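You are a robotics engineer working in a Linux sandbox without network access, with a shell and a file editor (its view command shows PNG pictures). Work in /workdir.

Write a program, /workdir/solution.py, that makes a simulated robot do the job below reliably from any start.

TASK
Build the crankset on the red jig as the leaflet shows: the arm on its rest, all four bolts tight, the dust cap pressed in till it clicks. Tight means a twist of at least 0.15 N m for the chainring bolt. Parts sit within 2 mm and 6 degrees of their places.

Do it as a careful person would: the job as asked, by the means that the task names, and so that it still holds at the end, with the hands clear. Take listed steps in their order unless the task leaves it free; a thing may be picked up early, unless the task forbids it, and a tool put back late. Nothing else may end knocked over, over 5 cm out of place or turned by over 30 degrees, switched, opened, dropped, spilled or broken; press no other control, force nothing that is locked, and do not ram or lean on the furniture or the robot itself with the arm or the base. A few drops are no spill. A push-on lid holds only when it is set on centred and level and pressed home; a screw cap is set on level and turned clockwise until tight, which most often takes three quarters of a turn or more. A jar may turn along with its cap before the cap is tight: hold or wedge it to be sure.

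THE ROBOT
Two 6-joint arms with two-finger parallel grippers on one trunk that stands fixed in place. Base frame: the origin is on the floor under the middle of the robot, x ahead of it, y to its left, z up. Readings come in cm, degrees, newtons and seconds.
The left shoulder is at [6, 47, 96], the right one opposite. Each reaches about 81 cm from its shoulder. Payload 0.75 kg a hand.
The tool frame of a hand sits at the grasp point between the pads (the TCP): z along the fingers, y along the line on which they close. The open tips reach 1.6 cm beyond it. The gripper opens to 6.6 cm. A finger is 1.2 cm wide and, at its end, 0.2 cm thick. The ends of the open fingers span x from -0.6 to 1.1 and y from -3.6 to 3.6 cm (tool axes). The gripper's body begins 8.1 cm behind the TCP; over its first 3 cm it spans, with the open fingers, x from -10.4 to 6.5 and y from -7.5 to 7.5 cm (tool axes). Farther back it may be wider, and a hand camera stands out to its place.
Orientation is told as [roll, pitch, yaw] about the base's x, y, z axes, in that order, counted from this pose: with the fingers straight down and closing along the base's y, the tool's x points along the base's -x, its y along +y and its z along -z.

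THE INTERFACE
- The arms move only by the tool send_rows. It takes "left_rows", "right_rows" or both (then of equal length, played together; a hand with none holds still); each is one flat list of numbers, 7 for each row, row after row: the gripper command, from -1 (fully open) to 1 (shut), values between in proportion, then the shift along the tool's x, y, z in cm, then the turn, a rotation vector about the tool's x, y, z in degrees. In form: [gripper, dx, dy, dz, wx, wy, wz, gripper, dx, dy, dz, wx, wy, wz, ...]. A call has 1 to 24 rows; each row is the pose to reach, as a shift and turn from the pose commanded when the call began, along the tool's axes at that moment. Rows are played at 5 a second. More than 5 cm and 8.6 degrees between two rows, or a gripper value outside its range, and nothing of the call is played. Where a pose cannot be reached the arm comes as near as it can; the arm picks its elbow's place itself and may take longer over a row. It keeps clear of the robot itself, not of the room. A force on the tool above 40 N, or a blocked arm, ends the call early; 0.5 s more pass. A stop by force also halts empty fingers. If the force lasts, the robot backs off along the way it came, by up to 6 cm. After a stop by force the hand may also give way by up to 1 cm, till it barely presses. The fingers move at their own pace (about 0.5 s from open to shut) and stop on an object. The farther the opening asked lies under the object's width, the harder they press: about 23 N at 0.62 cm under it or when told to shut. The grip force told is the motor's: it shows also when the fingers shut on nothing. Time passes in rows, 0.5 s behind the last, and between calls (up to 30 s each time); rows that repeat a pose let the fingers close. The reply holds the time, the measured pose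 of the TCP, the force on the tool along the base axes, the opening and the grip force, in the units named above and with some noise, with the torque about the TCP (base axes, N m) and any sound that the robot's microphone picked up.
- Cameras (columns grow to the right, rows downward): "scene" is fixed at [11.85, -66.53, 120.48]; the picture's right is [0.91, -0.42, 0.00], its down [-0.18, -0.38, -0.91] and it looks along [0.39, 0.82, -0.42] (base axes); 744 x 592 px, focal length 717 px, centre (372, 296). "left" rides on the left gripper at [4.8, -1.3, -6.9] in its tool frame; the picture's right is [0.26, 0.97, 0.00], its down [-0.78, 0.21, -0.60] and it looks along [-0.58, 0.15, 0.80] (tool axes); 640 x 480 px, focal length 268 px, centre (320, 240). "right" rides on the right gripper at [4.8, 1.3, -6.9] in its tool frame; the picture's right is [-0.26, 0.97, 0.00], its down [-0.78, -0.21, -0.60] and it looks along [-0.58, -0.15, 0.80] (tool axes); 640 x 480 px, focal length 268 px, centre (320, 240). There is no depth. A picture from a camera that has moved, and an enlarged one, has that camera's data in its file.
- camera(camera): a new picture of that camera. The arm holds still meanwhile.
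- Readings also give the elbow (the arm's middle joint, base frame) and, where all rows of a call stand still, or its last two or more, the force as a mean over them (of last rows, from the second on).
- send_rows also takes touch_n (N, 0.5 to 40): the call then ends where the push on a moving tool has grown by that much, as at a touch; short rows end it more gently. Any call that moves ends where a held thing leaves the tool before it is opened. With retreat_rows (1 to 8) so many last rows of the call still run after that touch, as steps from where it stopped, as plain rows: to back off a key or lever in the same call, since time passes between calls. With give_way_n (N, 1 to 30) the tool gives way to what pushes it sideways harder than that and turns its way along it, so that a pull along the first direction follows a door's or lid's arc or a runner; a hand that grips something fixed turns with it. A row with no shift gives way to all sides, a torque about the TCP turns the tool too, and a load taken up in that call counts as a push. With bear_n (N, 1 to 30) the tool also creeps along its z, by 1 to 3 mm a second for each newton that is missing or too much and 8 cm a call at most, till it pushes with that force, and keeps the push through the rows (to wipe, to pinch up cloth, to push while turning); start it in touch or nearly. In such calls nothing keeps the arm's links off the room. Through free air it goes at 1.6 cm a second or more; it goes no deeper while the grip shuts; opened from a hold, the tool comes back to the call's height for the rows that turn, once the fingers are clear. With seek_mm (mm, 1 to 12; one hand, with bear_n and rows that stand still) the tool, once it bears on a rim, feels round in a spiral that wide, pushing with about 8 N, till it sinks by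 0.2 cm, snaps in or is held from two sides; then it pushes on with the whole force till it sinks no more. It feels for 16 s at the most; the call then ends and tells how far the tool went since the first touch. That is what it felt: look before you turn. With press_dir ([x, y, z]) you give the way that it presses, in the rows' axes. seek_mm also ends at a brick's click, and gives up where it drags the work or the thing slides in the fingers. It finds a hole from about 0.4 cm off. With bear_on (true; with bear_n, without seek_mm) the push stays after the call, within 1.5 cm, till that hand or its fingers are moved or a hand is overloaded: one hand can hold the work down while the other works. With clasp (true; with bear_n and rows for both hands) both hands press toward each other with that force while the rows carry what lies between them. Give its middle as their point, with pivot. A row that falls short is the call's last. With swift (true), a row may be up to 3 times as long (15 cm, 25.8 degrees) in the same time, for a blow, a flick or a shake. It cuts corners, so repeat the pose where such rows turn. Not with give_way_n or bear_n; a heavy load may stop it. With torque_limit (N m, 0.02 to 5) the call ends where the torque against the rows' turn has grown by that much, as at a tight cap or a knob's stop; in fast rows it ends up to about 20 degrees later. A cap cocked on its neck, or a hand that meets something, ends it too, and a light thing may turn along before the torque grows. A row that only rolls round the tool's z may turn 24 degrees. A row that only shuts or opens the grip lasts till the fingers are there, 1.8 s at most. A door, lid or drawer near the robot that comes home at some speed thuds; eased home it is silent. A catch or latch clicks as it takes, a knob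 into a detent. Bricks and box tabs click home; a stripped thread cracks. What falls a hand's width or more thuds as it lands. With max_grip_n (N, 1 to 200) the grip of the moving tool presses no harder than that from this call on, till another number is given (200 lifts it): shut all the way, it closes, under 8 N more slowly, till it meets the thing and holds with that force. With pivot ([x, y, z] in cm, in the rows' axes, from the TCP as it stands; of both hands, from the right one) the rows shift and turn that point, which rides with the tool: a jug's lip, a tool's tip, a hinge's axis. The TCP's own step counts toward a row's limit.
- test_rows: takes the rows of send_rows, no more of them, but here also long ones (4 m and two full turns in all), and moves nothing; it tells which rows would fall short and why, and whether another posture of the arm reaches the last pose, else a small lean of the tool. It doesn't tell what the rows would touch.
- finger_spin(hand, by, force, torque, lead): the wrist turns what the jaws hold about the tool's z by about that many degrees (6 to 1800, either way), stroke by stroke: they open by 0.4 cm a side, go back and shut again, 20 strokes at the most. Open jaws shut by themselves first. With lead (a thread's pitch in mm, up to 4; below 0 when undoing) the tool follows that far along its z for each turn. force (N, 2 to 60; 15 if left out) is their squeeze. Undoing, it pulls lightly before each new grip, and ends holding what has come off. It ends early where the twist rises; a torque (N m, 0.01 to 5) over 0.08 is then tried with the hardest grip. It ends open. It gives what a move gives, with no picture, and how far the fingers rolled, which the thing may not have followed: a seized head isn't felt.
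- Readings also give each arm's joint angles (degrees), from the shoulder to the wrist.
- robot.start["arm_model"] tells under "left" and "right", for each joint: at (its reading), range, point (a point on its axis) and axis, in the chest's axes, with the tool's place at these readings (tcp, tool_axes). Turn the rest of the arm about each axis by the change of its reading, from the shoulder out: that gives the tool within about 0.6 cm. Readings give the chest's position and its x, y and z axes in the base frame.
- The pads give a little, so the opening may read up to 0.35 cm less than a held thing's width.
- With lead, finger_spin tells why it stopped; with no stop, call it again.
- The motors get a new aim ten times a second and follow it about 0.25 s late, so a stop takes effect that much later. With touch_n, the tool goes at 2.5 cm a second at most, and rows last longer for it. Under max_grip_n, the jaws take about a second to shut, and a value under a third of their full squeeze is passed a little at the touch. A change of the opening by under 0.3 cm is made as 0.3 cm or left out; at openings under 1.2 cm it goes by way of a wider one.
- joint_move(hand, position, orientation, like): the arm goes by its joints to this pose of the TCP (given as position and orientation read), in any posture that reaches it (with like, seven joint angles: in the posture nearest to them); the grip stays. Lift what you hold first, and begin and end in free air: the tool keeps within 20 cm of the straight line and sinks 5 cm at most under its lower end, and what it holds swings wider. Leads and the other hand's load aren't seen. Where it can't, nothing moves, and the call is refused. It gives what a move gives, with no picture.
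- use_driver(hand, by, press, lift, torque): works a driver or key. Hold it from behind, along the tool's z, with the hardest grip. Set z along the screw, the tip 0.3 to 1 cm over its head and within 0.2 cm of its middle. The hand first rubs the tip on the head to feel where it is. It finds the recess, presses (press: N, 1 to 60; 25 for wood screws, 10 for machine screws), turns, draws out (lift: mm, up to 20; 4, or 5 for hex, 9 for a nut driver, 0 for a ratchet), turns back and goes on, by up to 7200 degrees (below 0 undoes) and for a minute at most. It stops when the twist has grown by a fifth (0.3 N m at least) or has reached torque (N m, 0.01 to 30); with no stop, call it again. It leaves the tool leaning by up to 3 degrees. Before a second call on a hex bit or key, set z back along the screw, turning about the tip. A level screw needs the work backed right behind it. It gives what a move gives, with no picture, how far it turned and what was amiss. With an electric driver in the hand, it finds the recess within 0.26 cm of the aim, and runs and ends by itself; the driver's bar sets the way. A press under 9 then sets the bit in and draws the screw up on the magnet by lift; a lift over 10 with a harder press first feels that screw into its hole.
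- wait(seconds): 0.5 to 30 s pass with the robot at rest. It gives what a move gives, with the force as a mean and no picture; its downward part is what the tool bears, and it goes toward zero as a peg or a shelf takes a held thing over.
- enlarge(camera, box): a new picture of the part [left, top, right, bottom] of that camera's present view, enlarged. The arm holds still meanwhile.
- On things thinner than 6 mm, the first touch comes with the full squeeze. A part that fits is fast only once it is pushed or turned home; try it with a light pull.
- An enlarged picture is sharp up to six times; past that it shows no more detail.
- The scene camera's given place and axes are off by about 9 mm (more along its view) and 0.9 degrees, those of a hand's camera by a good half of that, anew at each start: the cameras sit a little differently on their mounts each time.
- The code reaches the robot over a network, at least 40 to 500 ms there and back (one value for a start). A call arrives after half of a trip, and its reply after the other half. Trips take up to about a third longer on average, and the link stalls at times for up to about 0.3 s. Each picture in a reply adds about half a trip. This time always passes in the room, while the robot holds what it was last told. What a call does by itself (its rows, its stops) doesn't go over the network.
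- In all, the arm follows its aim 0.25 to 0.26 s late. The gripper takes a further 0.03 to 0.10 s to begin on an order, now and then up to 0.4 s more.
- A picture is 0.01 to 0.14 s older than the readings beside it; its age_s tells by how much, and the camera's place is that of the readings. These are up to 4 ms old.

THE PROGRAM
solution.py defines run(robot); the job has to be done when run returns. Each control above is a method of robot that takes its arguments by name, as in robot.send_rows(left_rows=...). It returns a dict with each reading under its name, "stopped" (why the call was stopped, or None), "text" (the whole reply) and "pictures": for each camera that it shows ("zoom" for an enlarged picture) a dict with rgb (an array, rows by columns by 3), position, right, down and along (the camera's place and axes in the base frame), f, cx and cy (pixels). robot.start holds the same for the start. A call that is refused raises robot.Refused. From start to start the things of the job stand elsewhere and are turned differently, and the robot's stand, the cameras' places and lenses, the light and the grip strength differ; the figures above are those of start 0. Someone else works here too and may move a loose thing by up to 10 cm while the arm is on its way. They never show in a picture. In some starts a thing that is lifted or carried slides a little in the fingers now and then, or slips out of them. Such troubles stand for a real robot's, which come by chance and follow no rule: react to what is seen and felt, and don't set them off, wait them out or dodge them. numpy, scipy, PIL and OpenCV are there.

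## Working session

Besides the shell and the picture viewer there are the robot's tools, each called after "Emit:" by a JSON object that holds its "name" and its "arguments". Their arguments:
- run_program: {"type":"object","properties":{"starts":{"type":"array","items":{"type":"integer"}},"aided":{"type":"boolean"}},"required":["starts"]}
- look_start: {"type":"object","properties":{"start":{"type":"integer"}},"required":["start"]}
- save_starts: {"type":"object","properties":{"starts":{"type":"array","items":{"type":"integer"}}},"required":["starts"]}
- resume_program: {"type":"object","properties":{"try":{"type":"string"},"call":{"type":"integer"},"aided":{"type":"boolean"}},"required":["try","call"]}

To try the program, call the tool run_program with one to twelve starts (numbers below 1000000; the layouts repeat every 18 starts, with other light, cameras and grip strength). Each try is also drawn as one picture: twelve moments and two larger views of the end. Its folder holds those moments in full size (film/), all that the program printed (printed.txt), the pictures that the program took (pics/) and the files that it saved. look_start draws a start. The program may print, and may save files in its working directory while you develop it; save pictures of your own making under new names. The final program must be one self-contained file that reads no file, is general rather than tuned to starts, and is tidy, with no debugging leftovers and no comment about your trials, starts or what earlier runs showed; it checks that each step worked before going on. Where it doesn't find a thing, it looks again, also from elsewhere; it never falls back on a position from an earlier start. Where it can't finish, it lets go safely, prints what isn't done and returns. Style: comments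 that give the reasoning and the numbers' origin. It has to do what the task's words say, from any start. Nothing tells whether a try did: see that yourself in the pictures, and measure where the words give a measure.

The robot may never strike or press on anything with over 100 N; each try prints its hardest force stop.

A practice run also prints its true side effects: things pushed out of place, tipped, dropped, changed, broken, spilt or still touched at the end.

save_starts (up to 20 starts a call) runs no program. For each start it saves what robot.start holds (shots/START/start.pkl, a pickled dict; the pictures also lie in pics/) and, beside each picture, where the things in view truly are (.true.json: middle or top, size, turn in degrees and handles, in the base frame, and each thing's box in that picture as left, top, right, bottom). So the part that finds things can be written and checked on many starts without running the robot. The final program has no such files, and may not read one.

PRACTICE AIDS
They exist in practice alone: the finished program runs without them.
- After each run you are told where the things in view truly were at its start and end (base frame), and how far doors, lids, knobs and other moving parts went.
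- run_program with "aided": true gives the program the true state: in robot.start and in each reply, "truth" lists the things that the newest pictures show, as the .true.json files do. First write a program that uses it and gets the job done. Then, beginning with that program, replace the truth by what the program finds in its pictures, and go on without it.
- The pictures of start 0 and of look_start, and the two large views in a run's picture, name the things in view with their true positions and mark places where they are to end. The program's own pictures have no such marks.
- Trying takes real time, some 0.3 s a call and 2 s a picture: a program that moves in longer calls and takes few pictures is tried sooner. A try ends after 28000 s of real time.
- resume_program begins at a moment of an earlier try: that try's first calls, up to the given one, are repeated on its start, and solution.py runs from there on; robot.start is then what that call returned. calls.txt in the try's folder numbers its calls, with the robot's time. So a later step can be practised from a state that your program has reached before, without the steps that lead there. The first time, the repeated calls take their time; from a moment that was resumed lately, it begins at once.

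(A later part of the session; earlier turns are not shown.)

```bash
cd /workdir; wc -l src/*.py; cat src/a_geom.py src/b_kin.py src/c_vision.py
```

```text
    92 src/a_geom.py
    87 src/b_kin.py
   327 src/c_vision.py
   313 src/d_shapes.py
   154 src/e_calib.py
    89 src/f_room.py
   349 src/g_arm.py
   217 src/h_survey.py
   296 src/i_handle.py
   232 src/j_key.py
   412 src/k_job.py
    13 src/z_run.py
  2581 total
import cv2
import numpy as np
from scipy.optimize import least_squares
from scipy.spatial.transform import Rotation

cv2.setNumThreads(1)

# ---------------------------------------------------------------------------------------------
# Geometry.  Lengths are in cm, angles in degrees, poses are 4 x 4 matrices.
# ---------------------------------------------------------------------------------------------

inv = np.linalg.inv
norm = np.linalg.norm
UP = np.array([0.0, 0.0, 1.0])
FINGERS_DOWN = np.diag([-1.0, 1.0, -1.0, 1.0])  # the tool at roll = pitch = yaw = 0


def shift(x=0.0, y=0.0, z=0.0):
    m = np.eye(4)
    m[:3, 3] = x, y, z
    return m


def turn(axis, angle):
    """Rotation about the x (0), y (1) or z (2) axis."""
    c, s = np.cos(np.radians(angle)), np.sin(np.radians(angle))
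    i, j = (axis + 1) % 3, (axis + 2) % 3
    m = np.eye(4)
    m[i, i], m[i, j], m[j, i], m[j, j] = c, -s, s, c
    return m


def flat(x, y, z, yaw=0.0):
    """Pose of a thing that lies level."""
    return shift(x, y, z) @ turn(2, yaw)


def from_steps(v):
    """Pose(s) from [shift, rotation vector]."""
    v = np.asarray(v, float)
    m = np.tile(np.eye(4), v.shape[:-1] + (1, 1))
    m[..., :3, :3] = Rotation.from_rotvec(v[..., 3:], degrees=True).as_matrix()
    m[..., :3, 3] = v[..., :3]
    return m


def to_steps(m):
    return np.r_[m[:3, 3], Rotation.from_matrix(m[:3, :3]).as_rotvec(degrees=True)]


def apply(m, points):
    return np.asarray(points, float) @ m[:3, :3].T + m[:3, 3]


def place_of(m):
    return m[:3, 3].copy()


def yaw_of(m):
    return np.degrees(np.arctan2(m[1, 0], m[0, 0]))


def tilt_of(m):
    return np.degrees(np.arccos(np.clip(m[2, 2], -1, 1)))


def wrap(angle, period=360.0):
    return (angle + period / 2) % period - period / 2


def polar(radius, angle, z=0.0):
    a = np.radians(angle)
    return np.stack(np.broadcast_arrays(radius * np.cos(a), radius * np.sin(a), z), -1)


def ball(centre, radius):
    return np.asarray(centre) + radius * np.vstack([np.eye(3), -np.eye(3)])


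def frame(x_axis, y_axis, z_axis, origin):
    """The nearest proper pose to three rounded axes."""
    u, _, v = np.linalg.svd(np.array([x_axis, y_axis, z_axis], float).T)
    m = shift(*origin)
    m[:3, :3] = u @ v
    return m


def tool_axes(heading, lean):
    """Fingers down, but leaning about their closing line so that they point toward `heading`."""
    return turn(2, heading) @ turn(1, -lean) @ FINGERS_DOWN


# ---------------------------------------------------------------------------------------------
# Kinematics.  Link lengths are those of robot.start["arm_model"].
# ---------------------------------------------------------------------------------------------

LINKS = ((2, (0, 0, 0)), (1, (6, 0, 30)), (1, (20, 0, 0)),
         (0, (10, 0, 0)), (1, (10.5, 0, 0)), (0, (9.47, 0, 0)))
UPPER_ARM, FOREARM, HAND = np.hypot(6, 30), 30.0, 19.97
KINK = np.arctan2(6, 30)
FLANGE_TO_TOOL = turn(1, 90)


def forward(shoulder, q):
    """Tool pose for waist, shoulder, elbow, forearm roll, wrist pitch and wrist roll."""
    m = shift(*shoulder)
    for (axis, link), angle in zip(LINKS, q - np.array([0, 0, 90, 0, 0, 0])):
        m = m @ turn(axis, angle) @ shift(*link)
    return m @ FLANGE_TO_TOOL


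def wrist_of(tool):
    return tool[..., :3, 3] - HAND * tool[..., :3, 2]


def backward(shoulder, tool):
    """The joint angles for a tool pose (or for each of many), elbow up."""
    x, y, z = np.moveaxis(wrist_of(tool) - shoulder, -1, 0)
    waist = np.arctan2(y, x)
    bend = np.arccos(np.clip((x * x + y * y + z * z - UPPER_ARM ** 2 - FOREARM ** 2)
                             / (2 * UPPER_ARM * FOREARM), -1, 1))
    lift = (np.arctan2(np.hypot(x, y), z)
            - np.arctan2(FOREARM * np.sin(bend), UPPER_ARM + FOREARM * np.cos(bend)))
    forearm = Rotation.from_euler("ZY", np.c_[waist.ravel(), np.ravel(lift + bend) - np.pi / 2])
    r = (forearm.inv().as_matrix().reshape(tool.shape[:-2] + (3, 3))
         @ (tool @ FLANGE_TO_TOOL.T)[..., :3, :3])
    s = np.where(r[..., 2, 0] > 0, -1, 1)  # the wrist bends down or up, as rolls the forearm less
    return np.degrees(np.stack([waist, lift - KINK, bend + KINK,
                                np.arctan2(s * r[..., 1, 0], -s * r[..., 2, 0]),
                                s * np.arccos(np.clip(r[..., 0, 0], -1, 1)),
                                np.arctan2(s * r[..., 0, 1], s * r[..., 0, 2])], -1))


class Model:
    """One arm's geometry: what its joint readings mean, and where its camera sits."""

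    def __init__(self, side):
        self.side = side
        self.shoulder = np.array([6.0, 47.0 if side == "left" else -47.0, 96.0])
        self.mount = nominal_mount(side)
        self.gains = np.ones(3, np.float32)
        self.width = 6.6
        self.set_offsets(np.zeros(6))

    def set_offsets(self, offsets):
        """The joints' zeros turn the hand by degrees, yet its tips are read right within mm."""
        q = np.array([0, 10, 80, 0, 90, 0.0])
        self.offsets = offsets
        self.base = self.shoulder + (forward(self.shoulder, q)
                                     - forward(self.shoulder, q + offsets))[:3, 3]

    def set_level(self, rise):
        """Make both arms agree on the table's height."""
        self.base = self.base + rise * UP

    def true_pose(self, q):
        return forward(self.base, q + self.offsets)

    def joints_for(self, tool):
        return backward(self.base, tool) - self.offsets


def nominal_mount(side):
    """Hand camera in the tool frame, as the pictures' data give it."""
    s = 1 if side == "right" else -1
    return frame((-0.256 * s, 0.967, 0), (-0.776, -0.205 * s, -0.597),
                 (-0.577, -0.153 * s, 0.802), (4.785, 1.265 * s, -6.93))


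def read_pose(reply, side):
    m = shift(*reply[side + "_position"])
    m[:3, :3] = Rotation.from_euler("xyz", reply[side + "_orientation"], degrees=True).as_matrix()
    return m @ FINGERS_DOWN


def camera_pose(picture):
    return frame(picture["right"], picture["down"], picture["along"], picture["position"])


# ---------------------------------------------------------------------------------------------
< truncated lines 239-240 >
...heir directions, which is matched and then fitted to a picture.
# ---------------------------------------------------------------------------------------------


def arc(centre, radius, count, start=0.0, end=360.0):
    a = start + (np.arange(count) + 0.5) * (end - start) / count
    return np.c_[np.asarray(centre) + polar(radius, a), polar(np.sign(end - start), a + 90)]


def segment(a, b, count, margin=0.1):
    a, b = np.asarray(a, float), np.asarray(b, float)
    t = np.linspace(margin, 1 - margin, count)[:, None] if count != 1 else np.array([[0.5]])
    return np.c_[a + t * (b - a), np.tile((b - a) / norm(b - a), (count, 1))]


def shading(lines):
    """Lines along which shades run, without an edge at a known place; short directions mark them."""
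    return np.vstack(lines) * (1, 1, 1, 0.5, 0.5, 0.5)


def rough(lines):
    """Points on a glittering surface, where edges run any way; they have no direction."""
    return np.vstack(lines) * (1, 1, 1, 0, 0, 0)


def is_shading(edges):
    return norm(edges[:, 3:], axis=1) < 0.7


def moved(m, edges):
    return np.c_[apply(m, edges[:, :3]), edges[:, 3:] @ m[:3, :3].T]


def prism(corners, bottom, top, eye, count, margin=0.1):
    """Top edges of an upright prism (corners counter-clockwise), and the foot where it shows."""
    edges = []
    for a, b in zip(corners, np.roll(corners, -1, 0)):
        edges.append(segment((*a[:2], top), (*b[:2], top), count, margin))
        if (eye[0] - a[0]) * (b[1] - a[1]) - (eye[1] - a[1]) * (b[0] - a[0]) > 0:
            edges.append(segment((*a[:2], bottom), (*b[:2], bottom), count, margin))
    return np.vstack(edges)


def plate(outline, bottom, top, eye):
    """Silhouette of a flat plate (material left of its outline): the foot where a wall shows."""
    shows = ((eye - outline[:, :3]) * np.cross(outline[:, 3:], UP)).sum(1) > 0
    edges = outline.copy()
    edges[:, 2] = np.where(shows, bottom, top)
    return edges


def facing(eye, radius, z, count, half=75):
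    """The arc of a circle about the z axis that lies toward `eye`."""
    toward = np.degrees(np.arctan2(eye[1], eye[0]))
    return arc((0, 0, z), radius, count, toward - half, toward + half)


def wall(eye, radius, bottom, top, sides, foot):
    """The two side lines of a cylinder about the z axis, and the near arc of its foot."""
    far = np.hypot(eye[0], eye[1])
    if far < 1.3 * radius:
        return np.zeros((0, 6))
    toward, half = np.degrees(np.arctan2(eye[1], eye[0])), np.degrees(np.arccos(radius / far))
    return np.vstack([segment(polar(radius, a, bottom), polar(radius, a, top), sides, 0.15)
                      for a in (toward - half, toward + half)]
                     + [facing(eye, radius, bottom, foot, half)])


def unhidden(edges, eye, drums):
    """Leave out the points that lie behind upright cylinders (x, y, radius, bottom, top)."""
    p, keep = edges[:, :3], np.ones(len(edges), bool)
    d = eye - p
    a = (d[:, :2] ** 2).sum(1) + 1e-9
    dz = np.where(np.abs(d[:, 2]) < 1e-9, 1e-9, d[:, 2])
    for x, y, radius, bottom, top in drums:
        o = p[:, :2] - (x, y)
        b = (o * d[:, :2]).sum(1)
        room = b * b - a * ((o * o).sum(1) - (radius - 0.01) ** 2)
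        root = np.sqrt(np.maximum(room, 0))
        t0, t1 = (bottom + 0.01 - p[:, 2]) / dz, (top - 0.01 - p[:, 2]) / dz
        enter = np.maximum.reduce([(-b - root) / a, np.minimum(t0, t1), 0 * a])
        keep &= (room <= 0) | (enter >= np.minimum((-b + root) / a, np.maximum(t0, t1)))
    return edges[keep]


def behind(points, eye, body, margin=0.0):
    """Which points a convex body hides.  A body: outward normals, and a point on each face."""
    normals, anchors = (np.array(part, float) for part in body)
    room = (normals * anchors).sum(1) + margin - points @ normals.T
    rate = (eye - points) @ normals.T
    t = room / np.where(np.abs(rate) < 1e-9, 1e-9, rate)
    return np.where(rate < 0, t, 0).max(-1).clip(0) < np.where(rate >= 0, t, 1).min(-1)


def finger_bodies(width):
    return [([(0, 0, 1), (0, -s, -0.097), (0, s, 0.45), (1, 0, 0.215), (-1, 0, 0.352)],
             [(0, 0, 1.6), (0, s * width / 2, 1.6), (0, s * (width / 2 + 0.25), 1.6),
              (0.8, 0, 1.6), (-0.15, 0, 1.6)]) for s in (1, -1)]


def sample(image, at, border=cv2.BORDER_REPLICATE):
    at = at.astype(np.float32)
    if at.ndim == 2:
        return sample(image, at[:, None], border)[:, 0] if len(at) else image[:0, 0]
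    return np.concatenate([cv2.remap(image, at[i:i + 30000, :, 0], at[i:i + 30000, :, 1],
                                     cv2.INTER_LINEAR, borderMode=border)
                           for i in range(0, len(at), 30000)])


class View:
    """A hand camera's picture, with the arm's joint angles when it was taken."""

    def __init__(self, arm, picture):
        self.arm, self.width = arm, arm.width
        self.rgb = np.asarray(picture["rgb"])
        self.f = picture["f"]
        self.centre = np.array([picture["cx"], picture["cy"]]) - 0.5
        self.size = np.array(self.rgb.shape[1::-1])
        self.q = backward(arm.shoulder, camera_pose(picture) @ inv(nominal_mount(arm.side)))
        # The square root evens out edges in light and in shade.
        self.image = cv2.GaussianBlur(np.sqrt(self.rgb.astype(np.float32) / 255), (0, 0), 0.8)
        self.flows = {}

    @property
    def tool(self):
        return self.arm.true_pose(self.q)

    @property
    def camera(self):
        return self.tool @ self.arm.mount

    def project(self, in_camera):
        return self.centre + self.f * in_camera[..., :2] / np.maximum(in_camera[..., 2:], 0.3)

    def pixels(self, points):
        p = np.asarray(points, float)
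        return self.project(apply(inv(self.camera), p.reshape(-1, 3))).reshape(p.shape[:-1] + (2,))

    def on_level(self, pixels, z):
        """Where the rays through these pixels meet the level z."""
        c, p = self.camera, (np.asarray(pixels, float) - self.centre) / self.f
        rays = np.concatenate([p, np.ones(p.shape[:-1] + (1,))], -1) @ c[:3, :3].T
        return c[:3, 3] + rays * ((z - c[2, 3]) / np.minimum(rays[..., 2:], -1e-3))

    def shows(self, points, margin=0.04):
        """Which of these points lie in the picture and not behind a finger."""
        u = self.pixels(points)
        seen = np.all((u > 3) & (u < self.size - 4), -1)
        for body in finger_bodies(self.width):
            seen &= ~behind(apply(inv(self.tool), points), self.arm.mount[:3, 3], body, margin)
        return seen

    def trace(self, m, edges):
        """Pixels and picture normals of edge points whose frame is m in the camera's."""
        u = self.project(apply(m, edges[:, :3]))
        d = self.project(apply(m, edges[:, :3] + 0.01 * edges[:, 3:])) - u
        d /= norm(d, axis=1)[:, None] + 1e-12
        return u, np.c_[d[:, 1], -d[:, 0]]

    def edges_of(self, shape, pose):
        edges = shape(apply(inv(pose), self.camera[:3, 3]))
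        return edges[self.shows(apply(pose, edges[:, :3]))]

    def scale(self, point):
        """Pixels to the cm at that point."""
        return self.f / max(apply(inv(self.camera), point)[2], 1.0)

    def tolerance(self, pose):
        """Within how many pixels an edge of a thing at this pose counts as found."""
        return max(0.8, 0.012 * self.scale(pose[:3, 3]))

    def flow(self, blur):
        """Edge direction at each pixel (as a doubled angle), the same for weak and strong edges."""
        if blur not in self.flows:
            if 0 not in self.flows:
                gx, gy = (cv2.Sobel(self.image, -1, *k, scale=1 / 8) for k in ((1, 0), (0, 1)))
                xx, xy, yy = (gx * gx).sum(2), (gx * gy).sum(2), (gy * gy).sum(2)
                grain = 6 * np.median((xx + yy)[::4, ::4]) + 4e-5
                self.flows[0] = np.dstack([xx - yy, 2 * xy]) / (xx + yy + grain)[..., None]
            if blur:
                self.flows[blur] = cv2.GaussianBlur(self.flows[0], (0, 0), blur)
        return self.flows[blur]

    def nearest_edges(self, u, n, reach, image=None):
        """The strongest step within `reach` pixels along each normal; near ones count more."""
        s = np.arange(-np.ceil(reach) - 1.5, np.ceil(reach) + 1.51, 0.5)
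        v = sample(self.image if image is None else image, u[:, None] + n[:, None] * s[:, None])
        g = (v[:, 4:] - v[:, :-4]) / 2
        g = norm(g, axis=2) if g.ndim == 3 else np.maximum(g, 0)
        s, rows = s[2:-2], np.arange(len(u))
        peaks = (g[:, 1:-1] >= g[:, :-2]) & (g[:, 1:-1] >= g[:, 2:])
        k = np.argmax(peaks * np.sqrt(g[:, 1:-1]) * np.exp(-0.5 * (s[1:-1] / reach) ** 2), 1) + 1
        a, b, c = g[rows, k - 1], g[rows, k], g[rows, k + 1]
        off = s[k] + 0.5 * np.clip(0.5 * (a - c) / np.minimum(a - 2 * b + c, -1e-9), -1, 1)
        found = u + n * off[:, None]
        along = (sample(self.flow(0), found) * doubled(n)).sum(1)
        return found, peaks[rows, k - 1] & (along > 0.35)


def doubled(n):
    return np.stack([n[..., 0] ** 2 - n[..., 1] ** 2, 2 * n[..., 0] * n[..., 1]], -1)


def likeness(view, edges, poses, blur):
    """For each of many poses, how well the picture's edges run along the shape's (-1 to 1)."""
    m = (inv(view.camera) @ poses).astype(np.float32)
    e = edges.astype(np.float32)
    p = e[:, :3] @ m[:, :3, :3].transpose(0, 2, 1) + m[:, None, :3, 3]
    t = e[:, 3:] @ m[:, :3, :3].transpose(0, 2, 1)
    d = t[..., :2] * p[..., 2:] - p[..., :2] * t[..., 2:]
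    d /= np.sqrt(d[..., :1] ** 2 + d[..., 1:] ** 2) + 1e-9
    seen = sample(view.flow(blur), view.project(p), cv2.BORDER_CONSTANT)
    return -(seen * doubled(d)).sum((1, 2)) / max(len(edges), 1)


def climb(score, spread, count=500, rounds=6):
    """Cross-entropy search: draw around the best guesses so far.  score(guesses, 0..1)."""
    rng, spread = np.random.default_rng(0), np.asarray(spread, float)
    guesses = rng.normal(size=(3 * count, len(spread))) * spread
    guesses[0] = 0
    for i in range(rounds):
        best = guesses[np.argsort(-score(guesses, i / rounds))[:30]]
        scatter = 0.4 * np.cov(best.T) + np.diag(spread ** 2) * 1e-4 + 1e-12 * np.eye(len(spread))
        noise = rng.normal(size=(count, len(spread))) @ np.linalg.cholesky(scatter).T
        guesses = np.vstack([best, best[rng.integers(30, size=count)] + noise])
    return guesses[np.argmax(score(guesses, 0.999))]


class Fit:
    """A shape's pose, the share of its edge points that were found, and those points."""

    def __init__(self, pose, share, seen, sights):
        self.pose, self.share, self.seen, self.sights = pose, share, seen, sights


def fit(views, shape, pose, spread, reaches=(4, 3, 2, 2), prior=None, image=None):
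    """Draw a shape onto the nearest edges.  spread: how far it may leave `prior`, in its axes."""
    prior, weight = pose if prior is None else prior, 1 / np.asarray(spread, float) ** 2
    for reach in reaches:
        sights, total = [], 0
        for view in views:
            edges = view.edges_of(shape, pose)
            edges = edges[~is_shading(edges)]
            total += len(edges)
            if len(edges):
                u, n = view.trace(inv(view.camera) @ pose, edges)
                found, ok = view.nearest_edges(u, n, reach, image)
                sights.append((view, edges[ok, :3], found[ok], n[ok]))
        for _ in range(4):
            h, g, near = np.diag(weight), weight * to_steps(inv(prior) @ pose), 0
            for view, points, found, n in sights:
                m = inv(view.camera) @ pose
                p = apply(m, points)
                miss = ((view.project(p) - found) * n).sum(1)
                pull = (view.f / p[:, 2:]
                        * np.c_[n, -(n * p[:, :2]).sum(1) / p[:, 2]]) @ m[:3, :3]
                j = np.c_[pull, np.radians(np.cross(points, pull))]
                # Neighbouring points err alike, so all of them count as some 30 free ones.
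                sigma = max(0.5, reach / 4)
                w = min(1, 30 / max(len(miss), 1)) / (sigma ** 2 + miss ** 2)
                h, g = h + j.T @ (w[:, None] * j), g + j.T @ (w * miss)
                near += (np.abs(miss) < view.tolerance(pose)).sum()
            pose = pose @ from_steps(-np.linalg.solve(h, g))
    return Fit(pose, near / max(total, 1), total, sights)


def shaded_share(view, shape, pose):
    """The share for a shape with shading, scaled to match that of a shape with edges alone.

    A table's rim has shades as well, but all of one direction; so those across must show too.
    On a thread the edges' mean strength is 0.6 and more, on the bare table 0.1 to 0.3.
    """
    edges = view.edges_of(shape, pose)
    u, n = view.trace(inv(view.camera) @ pose, edges)
    keep = n.any(1)
    if keep.sum() < 8:
        return 0.0
    glitter = 1.0 if keep.all() else min(1.0, norm(sample(view.flow(0), u[~keep]), axis=1).mean() / 0.65)
    edges, u, n = edges[keep], u[keep], n[keep]
    found, ok = view.nearest_edges(u, n, 2)
    hit = np.where(is_shading(edges), (sample(view.flow(2), u) * doubled(n)).sum(1) > 0.4,
                   ok & (norm(found - u, axis=1) < view.tolerance(pose)))
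    across = doubled(n) @ doubled(n)[hit].sum(0) < 0
    return 1.4 * glitter * np.sqrt(hit.mean() * hit[across].sum() / max(across.sum(), 10))


def find(view, shape, guess, spread, prior_spread=None, count=500):
    """Search about a guess, then fit.  The shape is searched in all axes with a spread."""
    spread = np.asarray(spread, float)
    edges = view.edges_of(shape, guess)
    if len(edges) < 8:
        return Fit(guess, 0.0, len(edges), [])
    edges = edges[::max(1, len(edges) // 110)]
    coarse = 4 if view.scale(guess[:3, 3]) * spread[:2].max() > 12 else 2

    def score(steps, stage):
        blur = (coarse, 2, 1)[int(3 * stage)]
        return (likeness(view, edges, guess @ from_steps(steps), blur)
                - 0.002 * ((steps / spread) ** 2).sum(1))

    pose = guess @ from_steps(climb(score, spread, count))
    return fit([view], shape, pose, spread if prior_spread is None else prior_spread,
               (3, 2, 2), guess)


def scan(view, shape, guess, radius, yaws=(0,), keep=3):
    """The likeliest level poses within `radius` of a guess, best first."""
    step = 2.5 / view.scale(guess[:3, 3])
    line = np.arange(-radius, radius + step, step)
    grid = np.stack(np.meshgrid(line, line), -1).reshape(-1, 2)
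    moves = from_steps(np.c_[grid, np.zeros((len(grid), 4))])
    scores = []
    for yaw in yaws:
        pose = guess @ turn(2, yaw)
        edges = shape(apply(inv(pose), view.camera[:3, 3]))
        scores.append(likeness(view, edges[::max(1, len(edges) // 60)], moves @ pose, 2))
    scores, poses = np.array(scores), []
    for _ in range(keep):
        k, i = np.unravel_index(np.argmax(scores), scores.shape)
        poses.append(moves[i] @ guess @ turn(2, yaws[k]))
        alike = np.abs(wrap(np.array(yaws) - yaws[k])) < 45
        scores[np.ix_(alike, norm(grid - grid[i], axis=1) < max(0.3, 3 * step))] = -1
    return poses
```

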